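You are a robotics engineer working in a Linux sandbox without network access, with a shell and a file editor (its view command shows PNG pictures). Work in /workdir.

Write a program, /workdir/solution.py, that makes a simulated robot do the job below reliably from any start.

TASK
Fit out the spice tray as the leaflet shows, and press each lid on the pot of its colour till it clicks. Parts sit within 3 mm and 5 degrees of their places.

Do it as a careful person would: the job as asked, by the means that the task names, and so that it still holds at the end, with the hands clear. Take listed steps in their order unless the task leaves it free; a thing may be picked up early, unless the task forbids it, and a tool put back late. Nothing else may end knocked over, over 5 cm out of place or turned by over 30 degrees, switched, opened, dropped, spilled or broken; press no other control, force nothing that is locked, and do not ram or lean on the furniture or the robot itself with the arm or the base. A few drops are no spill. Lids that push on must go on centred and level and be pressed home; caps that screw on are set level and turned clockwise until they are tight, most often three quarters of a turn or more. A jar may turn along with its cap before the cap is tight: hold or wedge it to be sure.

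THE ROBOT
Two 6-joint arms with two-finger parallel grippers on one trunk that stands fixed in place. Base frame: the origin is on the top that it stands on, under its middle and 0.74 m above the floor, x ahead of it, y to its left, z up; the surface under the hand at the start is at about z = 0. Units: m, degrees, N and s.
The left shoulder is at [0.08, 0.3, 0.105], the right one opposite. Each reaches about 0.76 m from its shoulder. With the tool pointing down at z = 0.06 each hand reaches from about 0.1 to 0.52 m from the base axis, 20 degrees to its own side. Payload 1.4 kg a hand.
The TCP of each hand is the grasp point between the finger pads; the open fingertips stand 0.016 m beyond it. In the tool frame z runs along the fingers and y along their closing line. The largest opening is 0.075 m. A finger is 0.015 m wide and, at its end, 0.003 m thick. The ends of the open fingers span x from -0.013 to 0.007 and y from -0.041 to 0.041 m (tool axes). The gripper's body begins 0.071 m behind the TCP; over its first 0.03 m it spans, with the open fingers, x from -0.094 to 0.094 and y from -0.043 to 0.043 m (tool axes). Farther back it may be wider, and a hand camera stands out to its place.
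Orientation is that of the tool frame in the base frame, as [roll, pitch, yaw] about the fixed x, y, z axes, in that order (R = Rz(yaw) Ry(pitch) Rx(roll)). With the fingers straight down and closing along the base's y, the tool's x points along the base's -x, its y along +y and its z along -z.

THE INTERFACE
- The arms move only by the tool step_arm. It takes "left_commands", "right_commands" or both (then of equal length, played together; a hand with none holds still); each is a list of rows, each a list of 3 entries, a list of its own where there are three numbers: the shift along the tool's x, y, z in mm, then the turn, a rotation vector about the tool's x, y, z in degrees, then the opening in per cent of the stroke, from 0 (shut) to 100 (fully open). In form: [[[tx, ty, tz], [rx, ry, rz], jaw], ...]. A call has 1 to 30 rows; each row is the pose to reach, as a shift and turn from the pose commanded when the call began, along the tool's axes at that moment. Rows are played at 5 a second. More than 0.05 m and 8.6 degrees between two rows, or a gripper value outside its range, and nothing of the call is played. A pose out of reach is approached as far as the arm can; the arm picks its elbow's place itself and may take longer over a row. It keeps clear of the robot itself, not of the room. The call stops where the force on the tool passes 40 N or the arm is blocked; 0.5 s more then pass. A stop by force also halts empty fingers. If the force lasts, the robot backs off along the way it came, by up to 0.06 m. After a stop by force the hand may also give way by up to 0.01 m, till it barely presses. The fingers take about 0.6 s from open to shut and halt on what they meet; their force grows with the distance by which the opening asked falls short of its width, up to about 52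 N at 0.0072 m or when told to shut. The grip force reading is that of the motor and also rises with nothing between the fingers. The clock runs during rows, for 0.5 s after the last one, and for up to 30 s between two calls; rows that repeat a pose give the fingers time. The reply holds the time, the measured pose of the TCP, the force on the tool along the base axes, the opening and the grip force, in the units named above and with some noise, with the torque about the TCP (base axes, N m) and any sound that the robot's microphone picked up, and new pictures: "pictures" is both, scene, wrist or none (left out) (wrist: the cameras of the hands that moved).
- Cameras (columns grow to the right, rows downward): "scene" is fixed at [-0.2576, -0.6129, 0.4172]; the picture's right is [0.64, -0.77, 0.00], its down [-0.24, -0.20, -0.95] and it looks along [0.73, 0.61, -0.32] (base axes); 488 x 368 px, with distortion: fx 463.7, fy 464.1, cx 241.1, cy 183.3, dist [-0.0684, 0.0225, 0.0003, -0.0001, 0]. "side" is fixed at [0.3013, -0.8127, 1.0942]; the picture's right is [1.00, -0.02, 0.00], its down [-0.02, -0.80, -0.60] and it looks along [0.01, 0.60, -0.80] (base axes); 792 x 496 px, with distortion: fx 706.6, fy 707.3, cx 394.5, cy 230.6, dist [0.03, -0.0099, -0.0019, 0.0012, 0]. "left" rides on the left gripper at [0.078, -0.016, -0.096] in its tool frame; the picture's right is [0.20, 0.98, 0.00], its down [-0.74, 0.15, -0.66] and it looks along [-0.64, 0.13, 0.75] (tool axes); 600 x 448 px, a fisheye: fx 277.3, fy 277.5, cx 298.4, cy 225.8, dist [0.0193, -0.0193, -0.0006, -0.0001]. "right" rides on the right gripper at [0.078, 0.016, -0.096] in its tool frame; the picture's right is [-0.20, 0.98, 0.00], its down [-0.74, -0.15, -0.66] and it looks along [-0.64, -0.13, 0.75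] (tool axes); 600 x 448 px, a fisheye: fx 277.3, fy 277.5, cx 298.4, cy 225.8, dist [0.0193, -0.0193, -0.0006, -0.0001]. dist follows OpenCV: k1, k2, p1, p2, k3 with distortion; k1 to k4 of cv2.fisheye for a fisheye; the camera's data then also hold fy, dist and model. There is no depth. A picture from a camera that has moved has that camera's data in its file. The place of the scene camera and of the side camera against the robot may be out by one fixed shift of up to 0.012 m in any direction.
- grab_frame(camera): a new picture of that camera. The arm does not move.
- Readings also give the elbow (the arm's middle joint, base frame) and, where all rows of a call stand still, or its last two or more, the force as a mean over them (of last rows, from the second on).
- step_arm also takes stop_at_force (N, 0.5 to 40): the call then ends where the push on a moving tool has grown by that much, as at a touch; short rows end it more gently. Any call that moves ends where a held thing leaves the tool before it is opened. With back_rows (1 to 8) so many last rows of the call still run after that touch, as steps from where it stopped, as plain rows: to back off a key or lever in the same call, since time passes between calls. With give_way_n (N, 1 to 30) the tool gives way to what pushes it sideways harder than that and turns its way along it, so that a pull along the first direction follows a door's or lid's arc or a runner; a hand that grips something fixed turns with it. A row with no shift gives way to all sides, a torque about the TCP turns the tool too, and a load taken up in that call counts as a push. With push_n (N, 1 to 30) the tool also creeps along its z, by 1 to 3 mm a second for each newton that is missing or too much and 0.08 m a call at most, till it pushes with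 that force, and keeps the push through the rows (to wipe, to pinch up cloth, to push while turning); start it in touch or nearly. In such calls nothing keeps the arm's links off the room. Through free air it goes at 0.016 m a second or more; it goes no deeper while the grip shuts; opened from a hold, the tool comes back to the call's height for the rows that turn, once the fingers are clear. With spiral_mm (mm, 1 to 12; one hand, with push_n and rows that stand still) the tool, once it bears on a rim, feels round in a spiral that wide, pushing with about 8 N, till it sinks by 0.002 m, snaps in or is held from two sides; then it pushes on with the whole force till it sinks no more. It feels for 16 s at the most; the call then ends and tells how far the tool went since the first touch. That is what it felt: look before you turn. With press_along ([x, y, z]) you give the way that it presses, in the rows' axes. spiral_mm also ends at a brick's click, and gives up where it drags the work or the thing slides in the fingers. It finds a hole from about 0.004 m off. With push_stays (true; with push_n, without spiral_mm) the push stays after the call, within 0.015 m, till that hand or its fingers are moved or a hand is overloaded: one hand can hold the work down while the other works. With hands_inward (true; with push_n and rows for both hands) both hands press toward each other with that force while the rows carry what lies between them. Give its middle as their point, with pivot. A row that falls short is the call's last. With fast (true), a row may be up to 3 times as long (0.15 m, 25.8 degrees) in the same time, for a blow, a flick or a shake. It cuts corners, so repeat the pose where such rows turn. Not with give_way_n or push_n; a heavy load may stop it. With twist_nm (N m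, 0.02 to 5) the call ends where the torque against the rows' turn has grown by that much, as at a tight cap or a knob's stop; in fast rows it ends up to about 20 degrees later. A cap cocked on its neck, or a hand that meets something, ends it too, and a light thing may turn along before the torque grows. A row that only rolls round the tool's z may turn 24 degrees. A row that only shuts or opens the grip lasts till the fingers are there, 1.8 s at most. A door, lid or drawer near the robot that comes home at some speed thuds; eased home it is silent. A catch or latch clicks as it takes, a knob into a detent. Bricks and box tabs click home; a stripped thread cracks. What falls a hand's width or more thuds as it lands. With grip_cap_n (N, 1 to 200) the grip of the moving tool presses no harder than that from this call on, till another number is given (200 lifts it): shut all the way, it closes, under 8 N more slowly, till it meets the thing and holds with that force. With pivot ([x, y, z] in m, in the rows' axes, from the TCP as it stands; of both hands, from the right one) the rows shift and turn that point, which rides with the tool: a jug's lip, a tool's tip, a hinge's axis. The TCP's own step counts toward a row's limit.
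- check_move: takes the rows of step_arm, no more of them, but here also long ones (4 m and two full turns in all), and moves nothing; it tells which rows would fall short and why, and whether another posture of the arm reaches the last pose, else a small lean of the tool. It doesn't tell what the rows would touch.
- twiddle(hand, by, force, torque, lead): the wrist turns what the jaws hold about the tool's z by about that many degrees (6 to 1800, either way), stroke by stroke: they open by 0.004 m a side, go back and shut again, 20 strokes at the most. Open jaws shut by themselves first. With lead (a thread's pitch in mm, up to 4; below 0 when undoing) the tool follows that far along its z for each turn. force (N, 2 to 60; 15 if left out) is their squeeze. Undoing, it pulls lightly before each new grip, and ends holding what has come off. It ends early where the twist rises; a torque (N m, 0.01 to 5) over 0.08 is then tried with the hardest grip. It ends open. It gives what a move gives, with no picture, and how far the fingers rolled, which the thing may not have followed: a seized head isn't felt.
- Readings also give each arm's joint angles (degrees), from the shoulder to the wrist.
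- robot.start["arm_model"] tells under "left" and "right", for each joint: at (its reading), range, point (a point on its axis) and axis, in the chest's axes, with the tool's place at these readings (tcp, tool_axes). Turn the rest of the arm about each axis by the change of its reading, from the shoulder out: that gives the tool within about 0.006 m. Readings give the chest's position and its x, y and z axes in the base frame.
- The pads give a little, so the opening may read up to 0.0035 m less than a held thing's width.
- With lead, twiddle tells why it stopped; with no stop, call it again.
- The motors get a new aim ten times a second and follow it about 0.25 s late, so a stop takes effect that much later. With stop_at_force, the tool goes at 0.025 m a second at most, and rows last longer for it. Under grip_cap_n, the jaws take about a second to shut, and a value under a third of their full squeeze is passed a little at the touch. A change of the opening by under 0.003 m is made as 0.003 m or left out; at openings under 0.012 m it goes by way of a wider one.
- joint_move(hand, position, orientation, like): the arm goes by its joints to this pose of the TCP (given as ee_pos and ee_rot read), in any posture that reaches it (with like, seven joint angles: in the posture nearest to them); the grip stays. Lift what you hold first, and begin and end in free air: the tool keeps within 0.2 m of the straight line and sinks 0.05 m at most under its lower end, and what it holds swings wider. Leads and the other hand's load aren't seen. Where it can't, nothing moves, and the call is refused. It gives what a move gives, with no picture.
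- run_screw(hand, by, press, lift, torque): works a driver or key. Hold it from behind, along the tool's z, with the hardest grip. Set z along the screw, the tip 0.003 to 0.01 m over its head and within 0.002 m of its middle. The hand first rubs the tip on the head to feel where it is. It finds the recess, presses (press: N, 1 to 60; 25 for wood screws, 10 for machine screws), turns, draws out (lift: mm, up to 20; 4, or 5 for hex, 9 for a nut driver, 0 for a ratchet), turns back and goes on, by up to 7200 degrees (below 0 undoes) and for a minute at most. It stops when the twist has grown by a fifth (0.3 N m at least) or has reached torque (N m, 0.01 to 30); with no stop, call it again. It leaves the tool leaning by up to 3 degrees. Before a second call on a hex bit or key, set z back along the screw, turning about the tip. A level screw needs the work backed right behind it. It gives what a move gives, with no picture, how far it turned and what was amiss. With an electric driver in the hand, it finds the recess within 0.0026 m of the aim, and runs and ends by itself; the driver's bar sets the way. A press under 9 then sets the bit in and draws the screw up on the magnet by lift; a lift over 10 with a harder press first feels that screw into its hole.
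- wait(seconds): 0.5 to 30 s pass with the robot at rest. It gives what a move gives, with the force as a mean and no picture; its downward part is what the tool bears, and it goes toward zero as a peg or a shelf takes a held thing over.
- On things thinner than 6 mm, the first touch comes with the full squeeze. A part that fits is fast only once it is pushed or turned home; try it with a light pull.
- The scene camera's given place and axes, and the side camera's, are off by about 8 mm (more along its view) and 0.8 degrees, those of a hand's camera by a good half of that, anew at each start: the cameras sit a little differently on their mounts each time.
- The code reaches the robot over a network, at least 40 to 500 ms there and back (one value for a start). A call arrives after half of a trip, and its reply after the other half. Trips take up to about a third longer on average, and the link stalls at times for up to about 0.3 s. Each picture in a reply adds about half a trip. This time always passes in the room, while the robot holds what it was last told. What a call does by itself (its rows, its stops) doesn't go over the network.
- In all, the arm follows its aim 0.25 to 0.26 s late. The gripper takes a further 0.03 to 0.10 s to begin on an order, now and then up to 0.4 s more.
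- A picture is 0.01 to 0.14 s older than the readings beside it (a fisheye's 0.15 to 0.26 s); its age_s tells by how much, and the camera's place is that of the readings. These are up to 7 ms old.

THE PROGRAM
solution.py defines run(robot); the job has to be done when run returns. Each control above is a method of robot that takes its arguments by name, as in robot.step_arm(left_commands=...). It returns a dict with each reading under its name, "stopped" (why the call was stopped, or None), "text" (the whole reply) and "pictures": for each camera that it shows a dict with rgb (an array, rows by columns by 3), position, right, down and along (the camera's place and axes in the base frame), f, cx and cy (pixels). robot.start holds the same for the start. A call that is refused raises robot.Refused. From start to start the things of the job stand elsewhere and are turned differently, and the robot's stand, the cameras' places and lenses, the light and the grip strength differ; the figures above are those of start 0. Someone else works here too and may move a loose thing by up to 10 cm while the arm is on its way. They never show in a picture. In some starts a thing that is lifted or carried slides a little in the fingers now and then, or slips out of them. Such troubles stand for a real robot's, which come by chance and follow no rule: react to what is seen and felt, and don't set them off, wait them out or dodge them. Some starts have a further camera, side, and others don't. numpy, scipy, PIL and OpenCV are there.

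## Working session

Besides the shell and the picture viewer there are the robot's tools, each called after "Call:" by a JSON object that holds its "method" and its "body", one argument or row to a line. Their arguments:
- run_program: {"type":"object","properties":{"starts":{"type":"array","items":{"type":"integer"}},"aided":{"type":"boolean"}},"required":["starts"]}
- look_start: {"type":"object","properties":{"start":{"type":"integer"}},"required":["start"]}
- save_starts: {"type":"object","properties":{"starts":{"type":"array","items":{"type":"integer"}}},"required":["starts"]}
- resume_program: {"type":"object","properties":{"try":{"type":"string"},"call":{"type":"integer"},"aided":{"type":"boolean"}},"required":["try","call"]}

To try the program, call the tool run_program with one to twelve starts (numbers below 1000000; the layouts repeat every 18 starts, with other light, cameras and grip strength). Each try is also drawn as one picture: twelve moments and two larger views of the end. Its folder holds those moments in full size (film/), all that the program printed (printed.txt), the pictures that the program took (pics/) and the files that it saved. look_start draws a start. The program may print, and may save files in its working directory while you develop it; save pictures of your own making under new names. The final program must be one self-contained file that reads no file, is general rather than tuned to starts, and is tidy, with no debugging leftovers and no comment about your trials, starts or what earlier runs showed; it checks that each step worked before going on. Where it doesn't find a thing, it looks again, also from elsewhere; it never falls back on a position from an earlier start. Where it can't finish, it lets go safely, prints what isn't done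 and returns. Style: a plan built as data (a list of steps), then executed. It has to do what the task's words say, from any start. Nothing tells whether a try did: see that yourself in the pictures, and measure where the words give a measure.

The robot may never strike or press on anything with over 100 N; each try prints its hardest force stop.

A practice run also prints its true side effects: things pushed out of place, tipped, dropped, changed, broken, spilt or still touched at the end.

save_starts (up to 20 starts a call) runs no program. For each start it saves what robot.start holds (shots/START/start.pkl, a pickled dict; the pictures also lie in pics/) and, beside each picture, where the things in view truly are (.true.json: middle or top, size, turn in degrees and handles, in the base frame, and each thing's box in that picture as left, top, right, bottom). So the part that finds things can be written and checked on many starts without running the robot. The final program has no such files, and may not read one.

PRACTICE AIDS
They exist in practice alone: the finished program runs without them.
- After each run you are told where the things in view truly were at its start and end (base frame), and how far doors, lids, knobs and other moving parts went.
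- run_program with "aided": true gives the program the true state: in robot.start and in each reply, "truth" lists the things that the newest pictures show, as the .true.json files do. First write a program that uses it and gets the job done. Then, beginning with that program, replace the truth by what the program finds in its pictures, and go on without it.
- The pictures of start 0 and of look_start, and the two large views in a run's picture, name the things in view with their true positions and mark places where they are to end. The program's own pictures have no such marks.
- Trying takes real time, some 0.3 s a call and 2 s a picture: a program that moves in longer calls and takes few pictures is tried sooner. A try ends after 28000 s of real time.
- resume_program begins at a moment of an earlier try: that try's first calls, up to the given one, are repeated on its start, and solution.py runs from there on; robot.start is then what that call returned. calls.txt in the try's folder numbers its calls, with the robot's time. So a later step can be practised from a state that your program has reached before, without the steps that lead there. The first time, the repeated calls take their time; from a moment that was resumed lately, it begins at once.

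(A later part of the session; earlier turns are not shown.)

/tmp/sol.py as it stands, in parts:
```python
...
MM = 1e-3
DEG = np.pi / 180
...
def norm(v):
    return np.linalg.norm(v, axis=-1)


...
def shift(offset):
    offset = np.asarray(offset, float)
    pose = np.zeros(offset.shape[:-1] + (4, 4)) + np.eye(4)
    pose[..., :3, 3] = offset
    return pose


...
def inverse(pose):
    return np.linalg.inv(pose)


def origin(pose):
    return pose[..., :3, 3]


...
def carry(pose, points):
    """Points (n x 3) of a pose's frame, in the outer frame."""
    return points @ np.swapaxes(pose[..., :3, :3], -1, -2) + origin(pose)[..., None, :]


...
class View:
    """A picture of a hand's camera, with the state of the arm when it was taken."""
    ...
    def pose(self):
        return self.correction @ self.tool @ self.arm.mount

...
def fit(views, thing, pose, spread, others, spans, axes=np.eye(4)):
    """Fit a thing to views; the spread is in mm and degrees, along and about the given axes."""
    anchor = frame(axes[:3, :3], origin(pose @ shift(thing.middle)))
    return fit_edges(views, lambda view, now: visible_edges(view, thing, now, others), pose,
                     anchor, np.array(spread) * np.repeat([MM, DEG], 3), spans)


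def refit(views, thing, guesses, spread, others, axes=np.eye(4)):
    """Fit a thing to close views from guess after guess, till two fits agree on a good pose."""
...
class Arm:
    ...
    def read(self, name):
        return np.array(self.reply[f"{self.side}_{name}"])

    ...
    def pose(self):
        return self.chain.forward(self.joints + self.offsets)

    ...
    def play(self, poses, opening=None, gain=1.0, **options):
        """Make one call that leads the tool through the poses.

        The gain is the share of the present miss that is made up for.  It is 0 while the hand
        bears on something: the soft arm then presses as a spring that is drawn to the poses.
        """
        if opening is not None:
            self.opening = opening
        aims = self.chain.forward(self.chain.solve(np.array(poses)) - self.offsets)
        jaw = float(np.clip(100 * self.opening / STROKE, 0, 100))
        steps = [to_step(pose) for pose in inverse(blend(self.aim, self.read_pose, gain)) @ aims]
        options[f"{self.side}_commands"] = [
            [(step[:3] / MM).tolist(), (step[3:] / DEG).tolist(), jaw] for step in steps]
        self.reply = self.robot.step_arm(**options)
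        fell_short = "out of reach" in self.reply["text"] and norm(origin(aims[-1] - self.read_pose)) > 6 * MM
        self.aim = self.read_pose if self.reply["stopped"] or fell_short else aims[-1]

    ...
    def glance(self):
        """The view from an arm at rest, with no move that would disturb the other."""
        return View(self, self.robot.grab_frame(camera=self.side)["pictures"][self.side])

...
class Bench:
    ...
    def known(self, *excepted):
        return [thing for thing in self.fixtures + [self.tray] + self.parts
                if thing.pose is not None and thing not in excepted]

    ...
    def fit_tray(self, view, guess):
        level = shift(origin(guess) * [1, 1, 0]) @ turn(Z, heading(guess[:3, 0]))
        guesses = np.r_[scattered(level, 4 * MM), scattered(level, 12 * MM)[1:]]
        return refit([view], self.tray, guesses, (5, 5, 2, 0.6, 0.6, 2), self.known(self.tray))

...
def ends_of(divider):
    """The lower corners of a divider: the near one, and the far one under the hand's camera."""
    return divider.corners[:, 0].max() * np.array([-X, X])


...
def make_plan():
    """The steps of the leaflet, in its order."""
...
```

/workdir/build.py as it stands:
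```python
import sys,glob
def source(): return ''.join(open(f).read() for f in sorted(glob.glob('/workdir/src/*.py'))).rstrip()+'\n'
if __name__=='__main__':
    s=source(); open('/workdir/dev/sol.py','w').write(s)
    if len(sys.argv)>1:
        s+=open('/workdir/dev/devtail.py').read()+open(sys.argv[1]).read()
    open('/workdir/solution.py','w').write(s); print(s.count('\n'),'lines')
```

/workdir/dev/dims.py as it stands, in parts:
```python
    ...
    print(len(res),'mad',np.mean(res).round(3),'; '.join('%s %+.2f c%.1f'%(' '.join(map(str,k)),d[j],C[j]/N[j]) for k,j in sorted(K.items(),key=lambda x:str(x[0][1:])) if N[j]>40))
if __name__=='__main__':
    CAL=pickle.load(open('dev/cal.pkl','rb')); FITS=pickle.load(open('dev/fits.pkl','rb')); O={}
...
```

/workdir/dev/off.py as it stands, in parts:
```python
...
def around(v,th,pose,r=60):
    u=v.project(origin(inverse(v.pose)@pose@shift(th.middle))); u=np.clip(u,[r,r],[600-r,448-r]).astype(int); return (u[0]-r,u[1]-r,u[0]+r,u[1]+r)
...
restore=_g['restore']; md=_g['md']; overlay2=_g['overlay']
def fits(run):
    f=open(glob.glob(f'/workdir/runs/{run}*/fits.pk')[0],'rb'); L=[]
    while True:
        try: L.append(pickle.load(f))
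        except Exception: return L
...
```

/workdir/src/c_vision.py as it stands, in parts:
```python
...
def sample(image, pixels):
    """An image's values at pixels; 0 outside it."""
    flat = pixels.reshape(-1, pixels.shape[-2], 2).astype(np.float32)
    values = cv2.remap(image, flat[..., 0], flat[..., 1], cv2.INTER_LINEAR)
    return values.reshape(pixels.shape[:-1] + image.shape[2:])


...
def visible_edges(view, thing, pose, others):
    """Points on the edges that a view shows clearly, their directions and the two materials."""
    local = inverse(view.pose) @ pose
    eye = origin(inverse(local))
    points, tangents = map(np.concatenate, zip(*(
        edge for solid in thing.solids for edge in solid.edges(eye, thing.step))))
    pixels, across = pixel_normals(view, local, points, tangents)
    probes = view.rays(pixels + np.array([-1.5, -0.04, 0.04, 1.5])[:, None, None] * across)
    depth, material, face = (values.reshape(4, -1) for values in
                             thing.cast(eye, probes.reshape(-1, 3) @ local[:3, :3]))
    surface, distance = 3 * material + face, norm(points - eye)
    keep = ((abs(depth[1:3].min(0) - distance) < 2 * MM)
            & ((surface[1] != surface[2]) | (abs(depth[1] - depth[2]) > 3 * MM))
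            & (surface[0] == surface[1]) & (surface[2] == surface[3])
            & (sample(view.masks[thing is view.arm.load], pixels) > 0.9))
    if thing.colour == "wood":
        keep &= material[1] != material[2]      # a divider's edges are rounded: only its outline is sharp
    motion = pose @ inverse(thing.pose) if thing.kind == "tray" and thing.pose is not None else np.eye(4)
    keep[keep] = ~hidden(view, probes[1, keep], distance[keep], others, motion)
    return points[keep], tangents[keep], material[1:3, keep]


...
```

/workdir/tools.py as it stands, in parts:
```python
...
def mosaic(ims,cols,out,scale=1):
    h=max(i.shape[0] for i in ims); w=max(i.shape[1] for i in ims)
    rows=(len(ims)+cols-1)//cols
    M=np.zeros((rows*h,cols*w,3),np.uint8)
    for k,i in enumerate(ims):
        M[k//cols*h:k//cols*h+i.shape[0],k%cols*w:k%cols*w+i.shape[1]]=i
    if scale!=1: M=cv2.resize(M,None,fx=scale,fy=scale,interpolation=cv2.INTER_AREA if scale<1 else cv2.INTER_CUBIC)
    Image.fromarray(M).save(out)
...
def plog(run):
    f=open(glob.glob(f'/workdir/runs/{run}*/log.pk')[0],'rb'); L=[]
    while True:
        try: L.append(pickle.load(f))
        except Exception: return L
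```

View /workdir/pics/m.png

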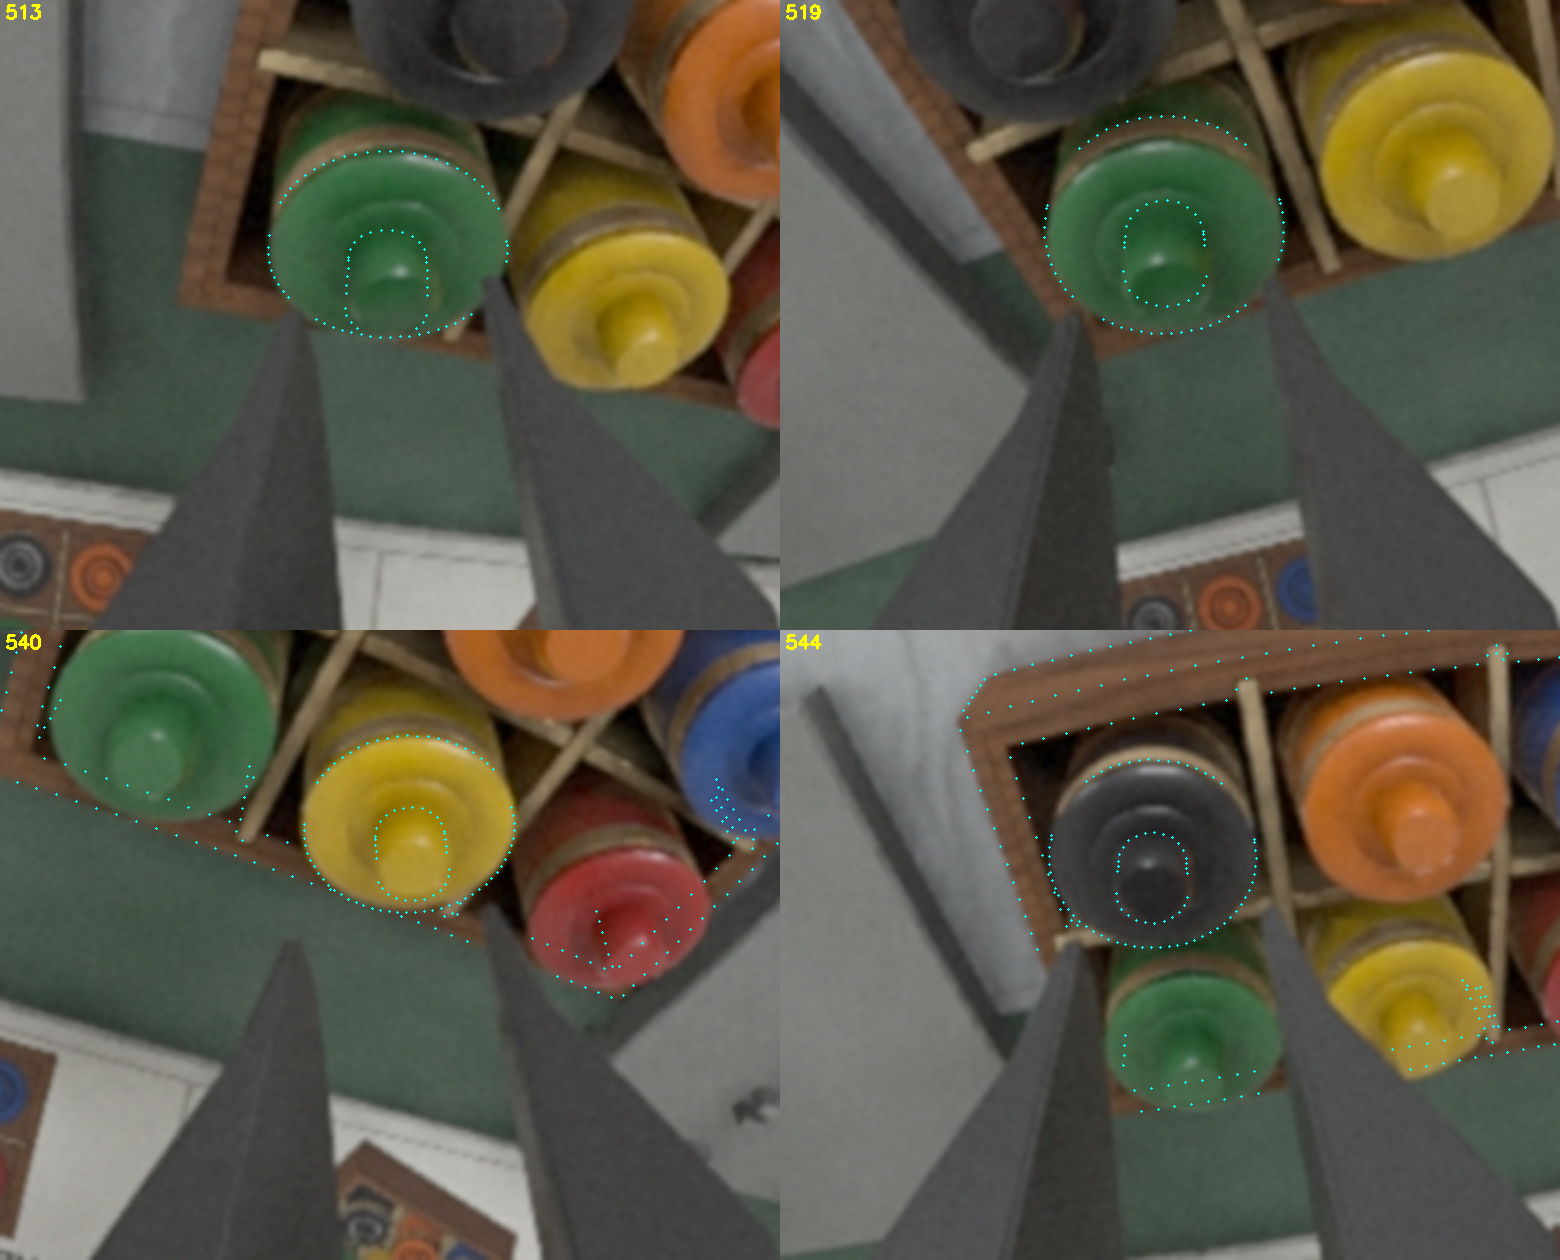

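```bash
cd /workdir && cat > dev/t_final.py <<'E'
from off import *
TR={'029_start48':"273 -36 -1  217 -6 272 -8 329 -8 216 -63 272 -64 328 -65",'029_start52':"369 -115 12.6 308 -99 362 -88 417 -77 319 -153 373 -143 429 -130",
'029_start54':"349 -42 -90 376 15 375 -43 374 -98 320 15 320 -42 321 -96",'029_start55':"420 -2 -15 374 40 426 26 481 11 357 -12 412 -28 466 -43"}
FIRST={'029_start48':454,'029_start52':624,'029_start54':539,'029_start55':592}
P=dict(zip(('red','yellow','green','blue','orange','black'),np.array([(-56,28),(0,28),(56,28),(-56,-28),(0,-28),(56,-28)])))
for run,r in TR.items():
    v=np.array(r.split(),float); yaw=v[2]*DEG; l=(v[3:].reshape(-1,2)-v[:2])@np.array([[np.cos(yaw),-np.sin(yaw)],[np.sin(yaw),np.cos(yaw)]]); true=dict(zip(P,l))
    bench,plan=restore(run,'s24'); L=plog(run); V=[]
    for i in range(FIRST[run],len(L)):
        for a in bench.arms:
            if a.side in (L[i][2].get('pictures') or {}):
                a.reply=L[i][2]; w=View(a,L[i][2]['pictures'][a.side]); pose,sup=bench.fit_tray(w,bench.tray.pose); w.correction=bench.tray.pose@inverse(pose); V.append(w)
    print(run,len(V),'cams',*[(origin(inverse(bench.tray.pose)@w.pose)/MM).round() for w in V])
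    for lid in bench.parts[9:]:
        loc=lambda p:origin(inverse(bench.tray.pose)@p)/MM
        t=np.r_[true[lid.colour],44]; one=[]
        for w in V:
            p,s=fit([w],lid,lid.pose,(2,2,.1,.1,.1,.1),bench.known(lid),(4,3,3,2,2),bench.tray.pose)
            if s>.3: one.append((loc(p)-t)[:2].round(1))
        p,s=fit(V,lid,lid.pose,(2,2,.1,.1,.1,.1),bench.known(lid),(4,3,3,2,2),bench.tray.pose)
        q,s2=fit(V,lid,lid.pose,(2,2,3,.1,.1,.1),bench.known(lid),(4,3,3,2,2,2),bench.tray.pose)
        print('  %-7s'%lid.colour,'fixed',(loc(p)-t)[:2].round(1),'%.2f'%s,'free',(loc(q)-t).round(1),'%.2f'%s2,'|',*one)
E
python dev/t_final.py
```

```text
029_start48 6 cams [-28. -42. 195.] [-82.  31. 207.] [-113.  -35.  206.] [-28. -23. 208.] [-66. -82. 207.] [-112.  -91.  209.]
  green   fixed [1.5 0.1] 0.56 free [ 1.1 -0.1  0.7] 0.59 | [1.2 0.3] [ 2.  -0.4] [ 1.9 -0.2] [1.3 0.1] [1.8 0.4]
  yellow  fixed [0.6 0.1] 0.52 free [ 0.2 -0.4  1.2] 0.58 | [0.1 0.4] [ 1.1 -0.3] [1.8 1. ] [0.4 0.1] [1.2 2.3] [0.7 0.2]
  red     fixed [-0.2 -0.1] 0.55 free [-0.3 -0.6  1.4] 0.61 | [-0.5  0.2] [-0.4 -0.6] [0.3 0.3] [-0.6  0.4] [0.1 0.6]
  black   fixed [ 0.6 -0.1] 0.53 free [ 0.1 -0.1  0.9] 0.59 | [0.5 0. ] [ 0.7 -0.4] [ 1.3 -0. ] [ 0.4 -0.2] [1.1 0.5] [1.6 0.3]
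  orange  fixed [-0.  -0.2] 0.60 free [-0.5 -0.2  1.4] 0.67 | [-0.5 -0.2] [ 0.7 -1.7] [ 0.6 -0.1] [-0.1 -0.2] [0.4 0.7] [0.7 0.3]
  blue    fixed [-0.4  0.2] 0.55 free [-0.7  0.1  1.2] 0.63 | [-0.5 -0.5] [-0.3  0.1] [-0.9  0.5] [-0.3  0.9]
029_start52 2 cams [-100.   11.  195.] [-140.  -43.  210.]
  green   fixed [0.8 0.4] 0.63 free [ 0.8  0.4 -0. ] 0.63 | [0.7 0.4] [1.4 1. ]
  yellow  fixed [0.8 0.2] 0.57 free [0.5 0.1 0.4] 0.61 | [0.8 0. ] [1.1 0.8]
  red     fixed [-0.  -0.1] 0.58 free [-0.8 -0.7  1.6] 0.68 | [-0.2 -0.3] [0.  0.3]
  black   fixed [ 1.6 -0.8] 0.69 free [ 0.8 -0.6  0.8] 0.71 | [ 1.6 -0.9] [ 1.2 -0.2]
  orange  fixed [ 1.7 -0.9] 0.56 free [ 2.1 -0.9 -0.6] 0.56 | [ 1.7 -1.2] [ 2.2 -0.2]
  blue    fixed [ 0.1 -1. ] 0.66 free [-0.2 -0.9  0.6] 0.68 | [ 0.1 -1.2] [ 0.2 -0.6]
029_start54 6 cams [ 17. -77. 179.] [ 57. -61. 195.] [-103.  -62.  187.] [  35. -110.  210.] [  57. -115.  190.] [-118. -110.  185.]
  green   fixed [0.1 1.7] 0.53 free [0.  1.5 0.3] 0.53 | [0.1 1.8] [-0.1  1.4] [1.5 1.6] [0.4 1.8] [-0.   1.9]
  yellow  fixed [0.2 1.2] 0.41 free [0.3 0.  1.3] 0.53 | [0.  1.3] [-0.9  2.2] [1.9 1.2] [-1.  3.] [-1.   3.3] [1.3 1.6]
  red     fixed [-0.6  1. ] 0.58 free [0.  0.2 1.1] 0.65 | [-0.8  1.1] [-1.   0.8] [0.5 1.3] [-0.7  1.1] [-0.8  1.3] [0.5 1.5]
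  black   fixed [0.5 0.8] 0.54 free [0.4 0.4 1. ] 0.59 | [0.5 0.7] [0.3 0.7] [1.6 0.5] [0.4 0.7] [0.5 1. ] [2.  0.9]
  orange  fixed [-0.8  0.4] 0.45 free [-0.6 -0.3  1.4] 0.57 | [-0.9  0.5] [-1.1 -0.1] [0.7 0. ] [-1.4  0.5] [-1.2  0.6] [0.8 0.3]
  blue    fixed [-0.6  1. ] 0.50 free [-0.   0.4  1.3] 0.61 | [-1.3  1.2] [-1.2  0.6] [0.6 0.4] [-1.   1.2] [-1.2  1. ] [0.6 1.3]
029_start55 6 cams [-61.  56. 172.] [-96.  49. 186.] [-69. 104. 204.] [ -32. -111.  161.] [-71. -95. 179.] [-145.   11.  190.]
  green   fixed [0.7 0.1] 0.55 free [-0.2  0.1  1. ] 0.63 | [ 0.8 -0. ] [ 1.  -0.4] [ 0.5 -0.5] [0.4 1.7] [0.6 0.8] [1.1 0.2]
  yellow  fixed [ 0.1 -1.3] 0.42 free [-0.7 -1.   1.1] 0.54 | [ 0.3 -1.7] [ 1.2 -1.7] [ 0.1 -1.8] [-0.4  0.6] [-0.2  0.2] [ 0.7 -0.8]
  red     fixed [-0.5 -0.8] 0.53 free [-0.8 -0.8  0.9] 0.65 | [-0.3 -1. ] [-0.9 -1.2] [-1.   0.5] [-0.8  0.4] [-0.2 -0.7]
  black   fixed [ 0.7 -0.2] 0.40 free [ 0.4 -0.4  0.6] 0.46 | [ 1.2 -1. ] [ 0.8 -0. ] [-1.3  0.6] [1.2 0.3] [ 1.6 -0. ]
  orange  fixed [ 0.4 -0.6] 0.43 free [ 0.  -0.4  1.1] 0.54 | [ 0.7 -1.2] [ 0.9 -1.3] [ 1.  -2.7] [0.3 0.5] [0.8 0.3] [ 2.6 -1.2]
  blue    fixed [ 0.3 -0.7] 0.46 free [ 0.  -0.8  1.1] 0.55 | [ 0.4 -1.1] [ 0.3 -1.8] [-0.1 -1.7] [-0.4  0.1] [0.1 0.1] [ 0.8 -1.2]
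```

```bash
cd /workdir && cat > dev/t_final2.py <<'E'
from off import *
import re
for run in ('029_start48','029_start52','029_start54','029_start55'):
    bench,plan=restore(run,'s12'); L=plog(run); V=[]
    n0=int(re.findall(r'_(\d+).pk',glob.glob(f'runs/{run}/ck_s12_*')[0])[0]); n1=int(re.findall(r'_(\d+).pk',glob.glob(f'runs/{run}/ck_s18_*')[0])[0])
    F=[f for f in fits(run) if f[1]=='tray' and n0-1<=f[0]<n1 and f[8][0]>.7]
    for pot,k in zip(bench.parts[3:9],range(12,18)):
        nk=int(re.findall(r'_(\d+).pk',glob.glob(f'runs/{run}/ck_s{k+1}_*')[0])[0]); V=[]
        for f in [f for f in F if f[0]<nk-14][::2][-8:]:
            a=[a for a in bench.arms if a.side==f[3]][0]; a.reply=L[f[0]][2]; w=View(a,L[f[0]][2]['pictures'][a.side]); w.correction=bench.tray.pose@inverse(f[7]); V.append(w)
        if len(V)<3: continue
        loc=lambda p:origin(inverse(bench.tray.pose)@p)/MM
        q,s2=fit(V,pot,pot.pose,(2,2,3,.1,.1,.1),bench.known(pot),(6,4,3,3,2,2,2),bench.tray.pose)
        print(run[-2:],'%-7s'%pot.colour,len(V),loc(q).round(1),'%.2f'%s2)
E
python dev/t_final2.py; awk '/checkpoint s16/,/checkpoint s17/' runs/029_start48/dev.txt | cut -c1-150 | head -60
```

```text
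48 green   4 [54.7 26.7  7.6] 0.51
48 yellow  8 [-1.1 29.1  9.3] 0.51
48 red     8 [-55.8  26.9   8.1] 0.66
48 black   8 [ 52.5 -27.1  11.1] 0.42
48 orange  8 [ -0.  -28.3   8.6] 0.56
48 blue    8 [-56.8 -27.7   8.8] 0.71
52 green   3 [55.4 27.2  8. ] 0.56
52 yellow  8 [ 0.6 26.7  8.7] 0.65
52 red     8 [-56.8  29.    8.3] 0.68
52 black   8 [ 55.7 -27.3   7.9] 0.76
52 orange  8 [  0.4 -29.5   8.6] 0.66
52 blue    8 [-56.4 -27.2   8. ] 0.55
54 green   4 [54.8 28.   7.6] 0.40
54 yellow  6 [-1.  28.   7.7] 0.47
54 red     8 [-57.7  28.7   6.7] 0.64
54 black   8 [ 54.5 -27.6   8.1] 0.79
54 orange  8 [ -0.8 -29.6   8.1] 0.62
54 blue    8 [-56.5 -27.7   8.8] 0.63
55 green   3 [55.6 28.1  8.2] 0.53
55 yellow  8 [ 0.7 29.7  8.6] 0.51
55 red     8 [-56.5  27.5   8.9] 0.76
55 black   8 [ 56.6 -28.3  12.8] 0.39
55 orange  8 [ -1.1 -29.4   8.4] 0.65
55 blue    8 [-56.5 -28.    8.7] 0.77
[358 t751] checkpoint s16
[361 t762] find orange lid [365. 342.  19.] tilt 49 [0.62]
[361 t762] plan orange lid ('left', np.float64(7.1))
[362 t766] confirm orange lid l moved [-2.3 -0.5  1.1  1.3 -0.3  0.2] z 12.5 tilt 47.5 [0.87 0.73]
[363 t767] confirm orange lid l moved [ 0.7 -1.4 -1.1 -0.5 -1.5  1. ] z 11.6 tilt 48.0 [0.87 0.59]
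[365 t770] grasp miss [ 0.38 -0.01  1.14 -0.07 -0.19  0.08] width 0.0142 57.7
[366 t772] load orange lid l moved [-1.1  0.   0.8 -0.  -0.6 -0. ] z 42.3 tilt 48.5 [0.76]
[366 t772] put 2.389838164974646
[367 t776] tray tray l moved [-0.3  1.   2.  -0.3 -0.3 -0.5] z 3.9 tilt 0.4 [0.82]
[367 t776] load orange lid l moved [ 0.7 -0.1 -0.6  0.  -3.2  0. ] z 89.6 tilt 3.4 [0.75]
[367 t776] measure [ 0.6   3.42 41.5  -0.15 -3.6   0.43] F [0.1 0.2 0.1]
[368 t778] tray tray l moved [-0.2 -1.   0.2  0.   0.2 -0.1] z 4.1 tilt 0.3 [0.82]
[368 t778] load orange lid l moved [-0.  0. -0.  0.  0.  0.] z 74.9 tilt 0.2 [0.74]
[368 t778] measure [-2.09 -1.26 26.67 -0.05  0.05  0.45] F [ 0.7 -0.1 -0.4]
[368 t778] tray tray l moved [-0. -0.  0.  0. -0.  0.] z 4.1 tilt 0.3 [0.82]
[368 t778] placed orange pot l moved [ 0. -0.  0. -0. -0.  0.] z 12.2 tilt 0.3 [0.]
[368 t778] SETBACK the orange pot is not seen in its place
[371 t783] load orange lid l moved [ 0.  0. -0.  0.  0. -0.] z 74.8 tilt 0.1 [0.69]
[373 t786] put 4.249838799262555
[374 t787] tray tray l moved [ 0.   0.4  0.  -0.  -0.  -0. ] z 4.1 tilt 0.3 [0.82]
[374 t787] load orange lid l moved [ 0.  0.  0.  0.  0. -0.] z 85.4 tilt 0.2 [0.73]
[374 t787] measure [-0.29  0.15 37.13 -0.09  0.03  0.37] F [ 0.   0.4 -0.4]
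[375 t789] tray tray l moved [ 0.3 -0.2 -0.2  0.1  0.1  0. ] z 4.0 tilt 0.2 [0.83]
[375 t789] load orange lid l moved [-0.  0.  0.  0.  0. -0.] z 78.8 tilt 0.3 [0.7]
[375 t789] measure [ 0.69  0.35 30.73  0.09  0.2  -0.32] F [0.9 0.  0.5]
[375 t789] tray tray l moved [ 0. -0. -0. -0.  0. -0.] z 4.0 tilt 0.2 [0.83]
[375 t789] placed orange pot l moved [-0. -0.  0. -0.  0. -0.] z 12.1 tilt 0.2 [0.]
[375 t789] SETBACK the orange pot is not seen in its place
[378 t794] load orange lid l moved [ 0.  0. -0.  0.  0. -0.] z 79.0 tilt 0.3 [0.68]
[380 t797] put 4.24859578905959
[381 t798] tray tray l moved [ 0.4  0.7 -0.  -0.  -0.1  0. ] z 3.9 tilt 0.3 [0.8]
[381 t798] load orange lid l moved [ 0.  0.  0.  0.  0. -0.] z 88.9 tilt 0.2 [0.8]
[381 t798] measure [ 0.78  0.16 40.83 -0.12 -0.01 -0.22] F [ 0.5 -0.9  0.8]
[382 t800] tray tray l moved [ 0.5 -0.2  0.   0.   0.1  0.1] z 4.0 tilt 0.2 [0.81]
[382 t800] load orange lid l moved [-0. -0.  0.  0.  0. -0.] z 79.3 tilt 0.6 [0.73]
[382 t800] measure [ 0.83  0.25 31.22  0.37  0.09 -0.23] F [-0.4 -0.1  0.5]
[382 t800] tray tray l moved [ 0. -0. -0.  0.  0.  0.] z 4.0 tilt 0.2 [0.82]
[382 t800] placed orange pot l moved [ 0.  0.  0.  0. -0. -0.] z 12.1 tilt 0.2 [0.]
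[382 t800] SETBACK the orange pot is not seen in its place
[385 t805] load orange lid l moved [ 0.  0.  0.  0.  0. -0.] z 80.1 tilt 0.7 [0.66]
[385 t805] aside 2.4033862423385646 [222.22 121.86  22.43] 15.000000000000018
[387 t814] load orange lid l moved [ 0. -0.  0.  0.  0. -0.] z 58.4 tilt 15.5 [0.82]
[396 t832] find orange lid [226. 120.  29.] tilt 1 [0.66]
[396 t832] plan orange lid ('left', np.float64(2.3))
[397 t836] confirm orange lid l moved [ 1.2  0.2 -0.6  0.9  0.4 -0. ] z 16.8 tilt 1.9 [0.82 0.78]
[398 t837] confirm orange lid l moved [-1.1 -0.3 -1.1  0.5  0.2 -0. ] z 15.8 tilt 2.5 [0.72 0.66]
[402 t842] grasp miss [1.48 0.01 0.66 0.03 0.26 0.18] width 0.0142 57.1
[403 t844] load orange lid l moved [-0.9 -0.  -0.1  0.  -0.6 -0. ] z 47.9 tilt 2.7 [0.87]
[403 t844] put 1.3034866024767555
[404 t847] tray tray l moved [-1.5 -1.2 -2.1  0.1  0.2  0.2] z 1.9 tilt 0.1 [0.76]
[404 t847] load orange lid l moved [ 0.6 -0.  -1.4 -0.  -1.2  0. ] z 93.2 tilt 1.8 [0.9]
[404 t847] measure [-0.49  3.85 47.24  0.47 -1.82 -0.1 ] F [-1.1  1.4 -1.1]
[405 t849] tray tray l moved [-0.5 -0.1  0.1 -0.2 -0.  -0.1] z 2.0 tilt 0.2 [0.8]
[405 t849] load orange lid l moved [ 0.  0.  0. -0. -0.  0.] z 74.4 tilt 0.3 [0.85]
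[405 t849] measure [ 0.99  0.66 28.25  0.4   0.08 -0.06] F [ 0.1 -0.6  0.9]
[405 t849] tray tray l moved [ 0.  0. -0. -0. -0. -0.] z 2.0 tilt 0.2 [0.77]
[405 t849] placed orange pot l moved [-0.1  0.1  0.  -0.  -0.   0. ] z 10.2 tilt 0.2 [0.68]
[405 t849] MISS orange pot [-0.24 -0.61  0.  ] [ 0.1 -0.6  0.9]
[406 t852] tray tray l moved [0.4 0.2 0.1 0.  0.1 0. ] z 2.1 tilt 0.3 [0.78]
[406 t852] load orange lid l moved [-0. -0.  0. -0. -0. -0.] z 58.1 tilt 0.7 [0.77]
```

```bash
cd /workdir && awk '/checkpoint s0/,/checkpoint s2/' runs/029_start52/dev.txt | grep -v "stock\| tray tray\|measure" | cut -c1-150 | head -120
```

```text
[16 t55] checkpoint s0
[16 t55] plan long divider ('left', np.float64(5.4))
[18 t78] confirm long divider l moved [-0.7  3.4  0.6  0.1 -0.   0.6] z 15.0 tilt 0.2 [0.94 0.46]
[19 t80] confirm long divider l moved [-0.3 -0.6  0.2 -0.2 -0.1 -0.1] z 15.2 tilt 0.3 [0.86 0.29]
[21 t83] grasp miss [ 1.03  0.   -0.49  0.   -0.03  0.  ] width 0.0033 54.9
[22 t85] load long divider l moved [ 1.6 -0.  -0.1  0.   0.1  0. ] z 47.1 tilt 0.3 [0.81]
[22 t85] put 2.4484625145718475
[24 t95] load long divider l moved [-0.  -0.1  0.6  0.   0.2 -0.1] z 49.2 tilt 0.3 [0.94]
[24 t95] SETBACK there is no place from which to watch
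[27 t100] load long divider l moved [-0.1  0.   0.2 -0.   0.3  0. ] z 73.1 tilt 0.6 [0.96]
[29 t103] put 2.4210176681513103
[30 t106] load long divider l moved [-0.   0.   0.3 -0.  -0.   0. ] z 54.5 tilt 0.8 [0.95]
[30 t106] SETBACK there is no place from which to watch
[33 t111] load long divider l moved [-0.  -0.  -0.   0.   0.1 -0. ] z 89.5 tilt 1.4 [0.96]
[35 t115] put 2.5043805713222143
[36 t117] load long divider l moved [-0.  -0.  -0.   0.   0.1 -0. ] z 52.2 tilt 0.4 [0.9]
[36 t117] SETBACK there is no place from which to watch
[39 t122] load long divider l moved [ 0.1  0.   0.3 -0.   0.   0. ] z 69.3 tilt 0.4 [0.91]
[39 t122] aside 3.2900613368073683 [160. -75.   0.] 0.0
[40 t126] load long divider l moved [ 0.   0.1 -0.  -0.  -0.   0. ] z 37.4 tilt 0.3 [0.8]
[50 t153] find long divider [163. -79.  22.] tilt 4 [0.38]
[63 t215] find long divider [159. -81.  22.] tilt 4 [0.36]
[73 t252] SETBACK the long divider is not in sight
[80 t283] find long divider [160. -80.  21.] tilt 5 [0.43]
[93 t346] find long divider [161. -78.  20.] tilt 3 [0.41]
[103 t383] SETBACK the long divider is not in sight
[110 t415] find long divider [161. -75.  16.] tilt 2 [0.52]
[110 t415] plan long divider ('right', np.float64(0.2))
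[111 t422] confirm long divider r moved [-0.6 -0.6 -0.7 -1.4 -0.6 -1.4] z 1.5 tilt 1.5 [0.79 0.51]
[112 t424] confirm long divider r moved [-0.3  0.4 -0.1  0.2 -0.6  0.2] z 1.3 tilt 0.9 [0.81 0.51]
[114 t427] grasp miss [-0.18  0.    0.1   0.   -0.36  0.  ] width 0.003 55.4
[115 t429] load long divider r moved [-0.4  0.   0.3  0.  -0.7  0. ] z 32.3 tilt 0.4 [0.86]
[115 t429] put 0.05765249902300877
[116 t433] load long divider r moved [ 0. -0.  0. -0.  0. -0.] z 53.1 tilt 0.7 [0.91]
[119 t0] witness tray l moved [ 2.4  1.2  0.4 -0.  -0.2  0.4] z 1.8 tilt 0.1 [0.75]
[119 t0] load long divider r moved [ 0.6  0.1 -0.2 -0.   0.3  0.1] z 55.8 tilt 6.9 [0.89]
[119 t0] CORNERS near [-8.58  0.56 28.53] far [-10.76   1.03   8.28]
[122 t0] witness tray l moved [ 2.6  0.7  0.4 -0.  -0.2  0.3] z 2.0 tilt 0.1 [0.78]
[122 t0] load long divider r moved [ 0.  -0.   0.1 -0.  -0.3 -0. ] z 42.4 tilt 7.2 [0.92]
[122 t0] CORNERS near [-8.39 -0.57 15.29] far [-8.98 -0.76 -5.67]
[124 t0] witness tray l moved [ 2.1  0.9  0.5  0.1 -0.1  0.4] z 2.2 tilt 0.1 [0.79]
[124 t0] load long divider r moved [ 0.   0.  -0.1  0.  -0.   0. ] z 40.8 tilt 7.5 [0.93]
[124 t0] CORNERS near [ 0.76 -0.01 14.17] far [ 0.34 -0.25 -7.88]
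[126 t0] witness tray l moved [ 1.9  0.4  0.7 -0.   0.   0.2] z 2.3 tilt 0.0 [0.78]
[126 t0] load long divider r moved [ 0.  -0.1  0.   0.  -0.  -0.1] z 32.9 tilt 5.2 [0.93]
[126 t0] CORNERS near [0.02 0.14 3.01] far [  0.45  -0.38 -12.54]
[128 t0] witness tray l moved [ 2.  -0.3  1.  -0.1 -0.   0.2] z 2.4 tilt 0.1 [0.76]
[128 t0] load long divider r moved [-0. -0.  0. -0. -0. -0.] z 27.7 tilt 4.2 [0.93]
[128 t0] CORNERS near [-0.28  0.   -3.43] far [  0.44  -0.3  -16.07]
[130 t462] press 2 [0.7 0.2 3.2] False [ 0.41 -0.63 -0.13 -0.43  0.22  0.04]
[132 t0] witness tray l moved [ 2.1 -0.2  1.2  0.2 -0.1  0.3] z 2.4 tilt 0.2 [0.7]
[132 t0] load long divider r moved [-0.  0.  0. -0. -0.  0.] z 9.4 tilt 0.4 [0.95]
[135 t470] checkpoint s1
[136 t0] witness tray l moved [ 2.1 -0.2  1.4  0.2 -0.1  0.2] z 2.6 tilt 0.2 [0.73]
[136 t0] HEIGHTS [10.92 10.76] 0.5102718
[141 t485] press 8 [-0.5 -0.3  3.3] False [-0.93 -0.1  10.27  0.31  0.85 -0.08]
[145 t0] witness tray l moved [ 1.5  1.   0.1  0.3 -0.   0.4] z 1.3 tilt 0.2 [0.73]
[145 t0] HEIGHTS [5.62 4.09] 0.75595176
[149 t506] press 8 [ 0.6 -0.9  5.9] False [-0.43  1.01  4.99  0.01 -0.    0.29]
[153 t0] witness tray l moved [ 2.8 -0.6  0.2  0.2 -0.1  0.1] z 1.4 tilt 0.2 [0.71]
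[153 t0] HEIGHTS [10.56 10.53] 0.46090233
[157 t527] press 8 [1.  0.5 5.2] False [ 6.88 -1.31  8.14  0.46  1.84 -0.18]
[161 t0] witness tray l moved [ 1.2  0.3  0.5  0.3 -0.   0.3] z 1.4 tilt 0.2 [0.75]
[161 t0] HEIGHTS [5.45 5.48] 0.5355845
[166 t550] press 8 [1.1 0.3 8.4] False [-1.1  -0.39  5.39  0.09  0.27 -0.07]
[170 t0] witness tray l moved [ 1.3  0.6 -0.3  0.2 -0.   0.3] z 1.3 tilt 0.2 [0.73]
[170 t0] HEIGHTS [1.69 5.08] 0.7825907
[177 t576] press 8 [0.9 0.  6.5] False [ 3.57 -1.67  2.72  0.36  1.1  -0.02]
[181 t0] witness tray l moved [ 0.7  0.9 -0.1  0.1  0.1  0.3] z 1.6 tilt 0.2 [0.75]
[181 t0] HEIGHTS [0.73 5.71] 0.7769151
[186 t599] press 8 [0.3 0.8 7.5] False [ 5.01 -0.48  3.33  0.2   0.92  0.15]
[190 t0] witness tray l moved [ 1.3 -0.5 -0.3  0.2  0.2  0.3] z 1.6 tilt 0.2 [0.72]
[190 t0] HEIGHTS [0.88 5.05] 0.76822823
[195 t623] press 8 [ 0.2 -0.4  8.2] False [ 4.03 -1.17  2.98  0.36  1.03 -0.06]
[199 t0] witness tray l moved [ 1.1  0.2 -0.5  0.1  0.1  0.3] z 1.5 tilt 0.2 [0.74]
[199 t0] HEIGHTS [3.96 4.45] 0.62236387
[204 t646] press 8 [ 0.4 -0.5  6.4] False [-0.51  0.43  4.72  0.26  0.33 -0.01]
[206 t649] SETBACK the long divider does not go fully down
[212 t0] witness tray r moved [ 1.6  1.3 -1.5  0.1  0.  -0.1] z 0.4 tilt 0.2 [0.81]
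[212 t0] HEIGHTS [0.53 0.74] 0.94413024
[212 t0] checkpoint s2
```

```bash
cd /workdir && cat > dev/t_w.py <<'E'
from off import *
def wit(run,calls,tag,k,scale=3,r=95):
    bench,plan=restore(run,tag); L=plog(run); F=fits(run); ims=[]; part=bench.parts[k]; step=make_plan()[2*k]
    for n in calls:
        f=[f for f in F if f[0]==n and f[1]=='witness'][0]; a=[a for a in bench.arms if a.side==f[3]][0]
        i=n
        while a.side+'_ee_pos' not in L[i][2] or L[i][0]=='grab_frame' or a.side+'_commands' not in L[i][1]: i-=1
        a.reply=L[i][2]; w=View(a,L[n][2]['pictures'][a.side]); w.correction=bench.tray.pose@inverse(f[7])
        home=bench.tray.pose@step.place
        yield n,w,bench,part,home
if __name__=='__main__':
    ims=[]
    for n,w,bench,part,home in wit(sys.argv[1],list(map(int,sys.argv[2].split(','))),sys.argv[3],int(sys.argv[4])):
        pose,s=refit([w],part,home@shift(np.outer((0,5,12,20),MM*Z)),(0.3,0.1,4,0.1,3,0.1),bench.known(part),home)
        s0=fit([w],part,home,[.01]*6,bench.known(part),(2,))[1]
        print(n,carry(inverse(home)@pose,ends_of(part))[:,2]/MM,s,'home',s0,'cam',origin(inverse(home)@w.pose)/MM)
        im=overlay2(w,[(part,pose,bench.known(part))],4,around(w,part,home,85)); cv2.putText(im,str(n),(5,18),0,.6,(255,255,0),2); ims.append(im)
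    mosaic(ims,2,'pics/m.png')
E
python dev/t_w.py 029_start52 136,145,170,212 s2 0
```

```text
136 [10.92 10.76] 0.5102718 home 0.0 cam [-65.55 265.69  98.77]
145 [5.62 4.09] 0.75595176 home 0.0 cam [-32.33 266.58 120.72]
170 [1.69 5.08] 0.7825907 home 0.0 cam [-31.26 264.67 118.62]
212 [0.53 0.74] 0.94413024 home 0.8403591 cam [-187.77 -133.41  108.7 ]
```

View /workdir/pics/m.png

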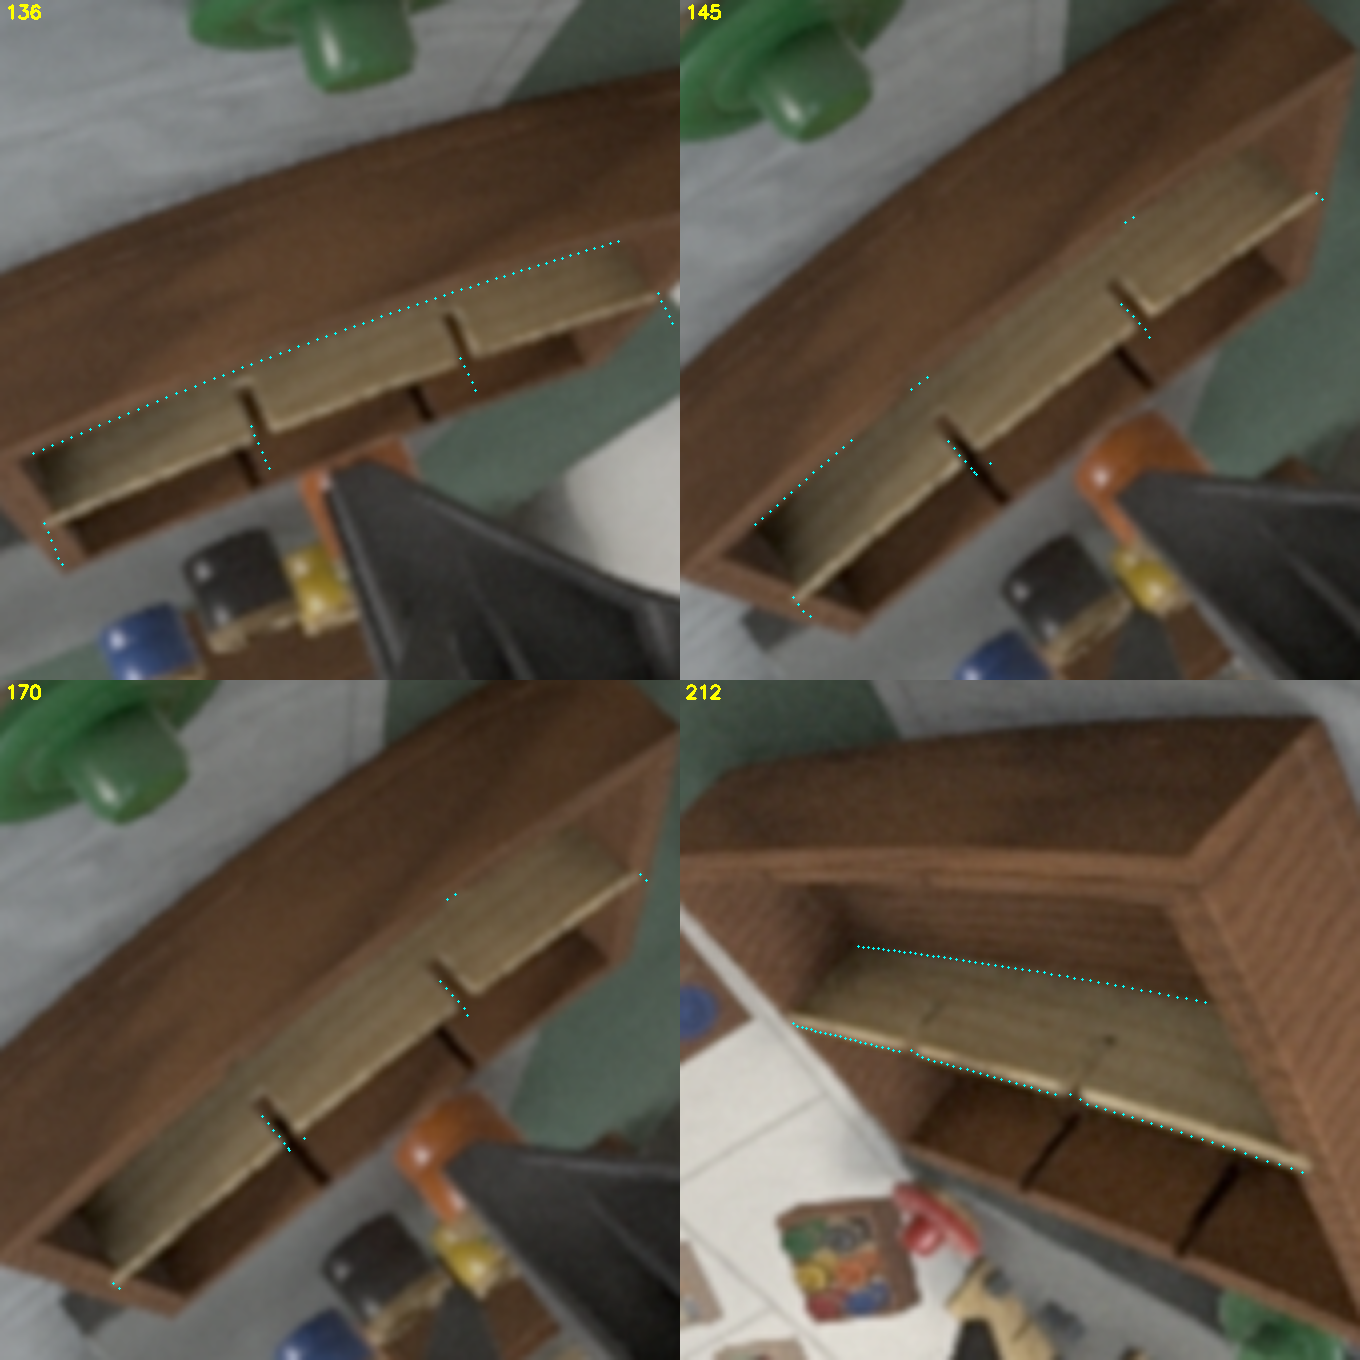

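```bash
cd /workdir && python - <<'E'
import re
p='src/c_vision.py'; s=open(p).read()
old=s[s.index("    surface, distance = 3 * material + face"):s.index("    motion = pose @ inverse(thing.pose) if thing.kind")]
new='''    sharp = thing.colour != "wood"      # a divider's edges are rounded: only its outline is clear
    surface, distance = 3 * material + face * sharp, norm(points - eye)
    keep = ((abs(depth[1:3].min(0) - distance) < 2 * MM)
            & ((surface[1] != surface[2]) | sharp & (abs(depth[1] - depth[2]) > 3 * MM))
            & (surface[0] == surface[1]) & (surface[2] == surface[3])
            & (sample(view.masks[thing is view.arm.load], pixels) > 0.9))
'''
open(p,'w').write(s.replace(old,new))
E
python dev/t_w.py 029_start52 136,145,153,161,170,181,190,199,212 s2 0; awk '/checkpoint s0/,/checkpoint s6/' runs/029_start54/dev.txt | grep "HEIGHTS\|SETB\|checkp\|press" | cut -c1-150;  awk '/checkpoint s0/,/checkpoint s6/' runs/029_start55/dev.txt | grep "HEIGHTS\|SETB\|checkp\|press" | cut -c1-150
```

```text
136 [1.05 1.16] 0.98 home 0.31632653 cam [-65.55 265.69  98.77]
145 [0.88 1.08] 0.9108911 home 0.36353222 cam [-32.33 266.58 120.72]
153 [1.06 1.19] 0.97 home 0.3469388 cam [-68.31 266.99 100.66]
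161 [0.87 1.08] 0.9306931 home 0.36363637 cam [-32.16 266.01 120.02]
170 [0.85 1.09] 0.96576965 home 0.41935483 cam [-31.26 264.67 118.62]
181 [0.89 1.04] 0.9207921 home 0.34343433 cam [-32.68 265.02 119.91]
190 [0.86 0.99] 0.9009901 home 0.47474748 cam [-32.52 265.82 119.36]
199 [0.87 1.03] 0.9643245 home 0.42499235 cam [-31.13 265.97 122.07]
212 [0.52 0.74] 0.9379302 home 0.8374206 cam [-187.77 -133.41  108.7 ]
[16 t49] checkpoint s0
[37 t119] press 2 [-1.   1.   0.6] False [ 0.79  0.46  1.48 -0.21  0.54 -0.01]
[41 t128] press 3 [ 1.  -1.3  3.2] False [ 1.01  0.47  0.15 -0.06  0.84  0.07]
[46 t137] checkpoint s1
[47 t0] HEIGHTS [1.87 0.59] 0.7906905
[51 t150] press 8 [-0.7  0.5  8.4] False [ 1.88 -1.3   0.78  0.29  0.46 -0.11]
[55 t0] HEIGHTS [ 9.58 17.6 ] 0.27405223
[55 t0] SETBACK the long divider is not seen in its grooves
[61 t0] HEIGHTS [1.61 0.65] 0.7847133
[61 t0] checkpoint s2
[68 t186] SETBACK there is no place from which to watch
[90 t232] press 2 [-0.1  0.   2.2] False [ 0.3   0.   -1.09  0.58  0.82  0.13]
[95 t241] checkpoint s3
[96 t0] HEIGHTS [-2.78 -2.51] 0.8214286
[96 t0] checkpoint s4
[123 t304] press 2 [0.3 0.2 2.7] False [ 0.4  -0.77 -0.34  0.4   0.52  0.03]
[127 t315] press 3 [-1.8  1.1  3.1] False [ 0.17  0.98 -2.36 -0.23 -0.35  0.18]
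[131 t324] press 5 [ 0.1 -0.6  6.6] False [ 0.14  0.17 -1.82  0.22  0.57  0.07]
[137 t337] checkpoint s5
[138 t0] HEIGHTS [4.04 3.6 ] 0.962963
[144 t352] press 8 [2.1 1.7 8. ] False [ 2.94 -2.22  3.81  0.78  0.75 -0.28]
[148 t0] HEIGHTS [4.65 4.42] 0.9373682
[153 t372] press 8 [1.1 1.6 7.4] False [ 2.51 -2.2   2.82  0.6   0.7  -0.38]
[157 t0] HEIGHTS [4.76 4.3 ] 0.90958273
[162 t391] press 8 [-2.3 -2.3  6.5] False [ 3.01 -2.36  3.15  0.85  0.59 -0.05]
[166 t0] HEIGHTS [4.94 4.85] 0.8997118
[170 t410] press 8 [0.3 0.6 9. ] False [ 2.29 -1.61  3.25  0.36  0.95 -0.2 ]
[174 t0] HEIGHTS [4.56 4.4 ] 0.9300203
[178 t429] press 8 [-0.1 -0.7  5.2] False [ 4.29 -3.24  4.27  1.14  0.83 -0.12]
[182 t0] HEIGHTS [4.73 5.01] 0.96666664
[186 t448] press 8 [0.2 0.6 8.1] False [ 1.78 -2.6   3.34  0.55  0.63 -0.46]
[190 t0] HEIGHTS [4.99 4.68] 0.8956389
[195 t468] press 8 [ 0.  -0.4  6.1] False [ 3.14 -3.51  4.93  1.22  0.73 -0.1 ]
[199 t0] HEIGHTS [4.72 4.51] 0.9200495
[204 t487] press 8 [-1.  -0.9  6.7] False [ 3.25 -1.81  2.84  0.57  0.61 -0.41]
[206 t489] SETBACK the short divider does not go fully down
[212 t0] HEIGHTS [0.93 0.61] 0.91549295
[212 t0] checkpoint s6
[76 t220] checkpoint s0
[105 t313] press 2 [ 0.3 -0.6  0.5] False [ 0.17 -0.33 -0.36  0.92  0.31 -0.26]
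[110 t319] checkpoint s1
[111 t0] HEIGHTS [5.07 5.41] 0.5906964
[119 t334] press 8 [-0.9  0.7  6.4] False [ 6.61  0.78  2.64 -0.46  1.52  0.21]
[123 t0] HEIGHTS [0.04 1.06] 0.95454544
[123 t0] checkpoint s2
[161 t418] press 2 [ 1.5 -1.1  4.3] False [ 0.77  0.91 -0.09 -0.44  0.13  0.18]
[166 t424] checkpoint s3
[167 t0] HEIGHTS [ 0.8  -0.05] 0.9583333
[167 t0] checkpoint s4
[192 t476] press 2 [ 1.9 -0.8  2. ] False [ 0.45 -0.51  0.04  0.12  0.18 -0.16]
[197 t485] checkpoint s5
[198 t0] HEIGHTS [0.32 0.47] 0.9710145
[198 t0] checkpoint s6
```

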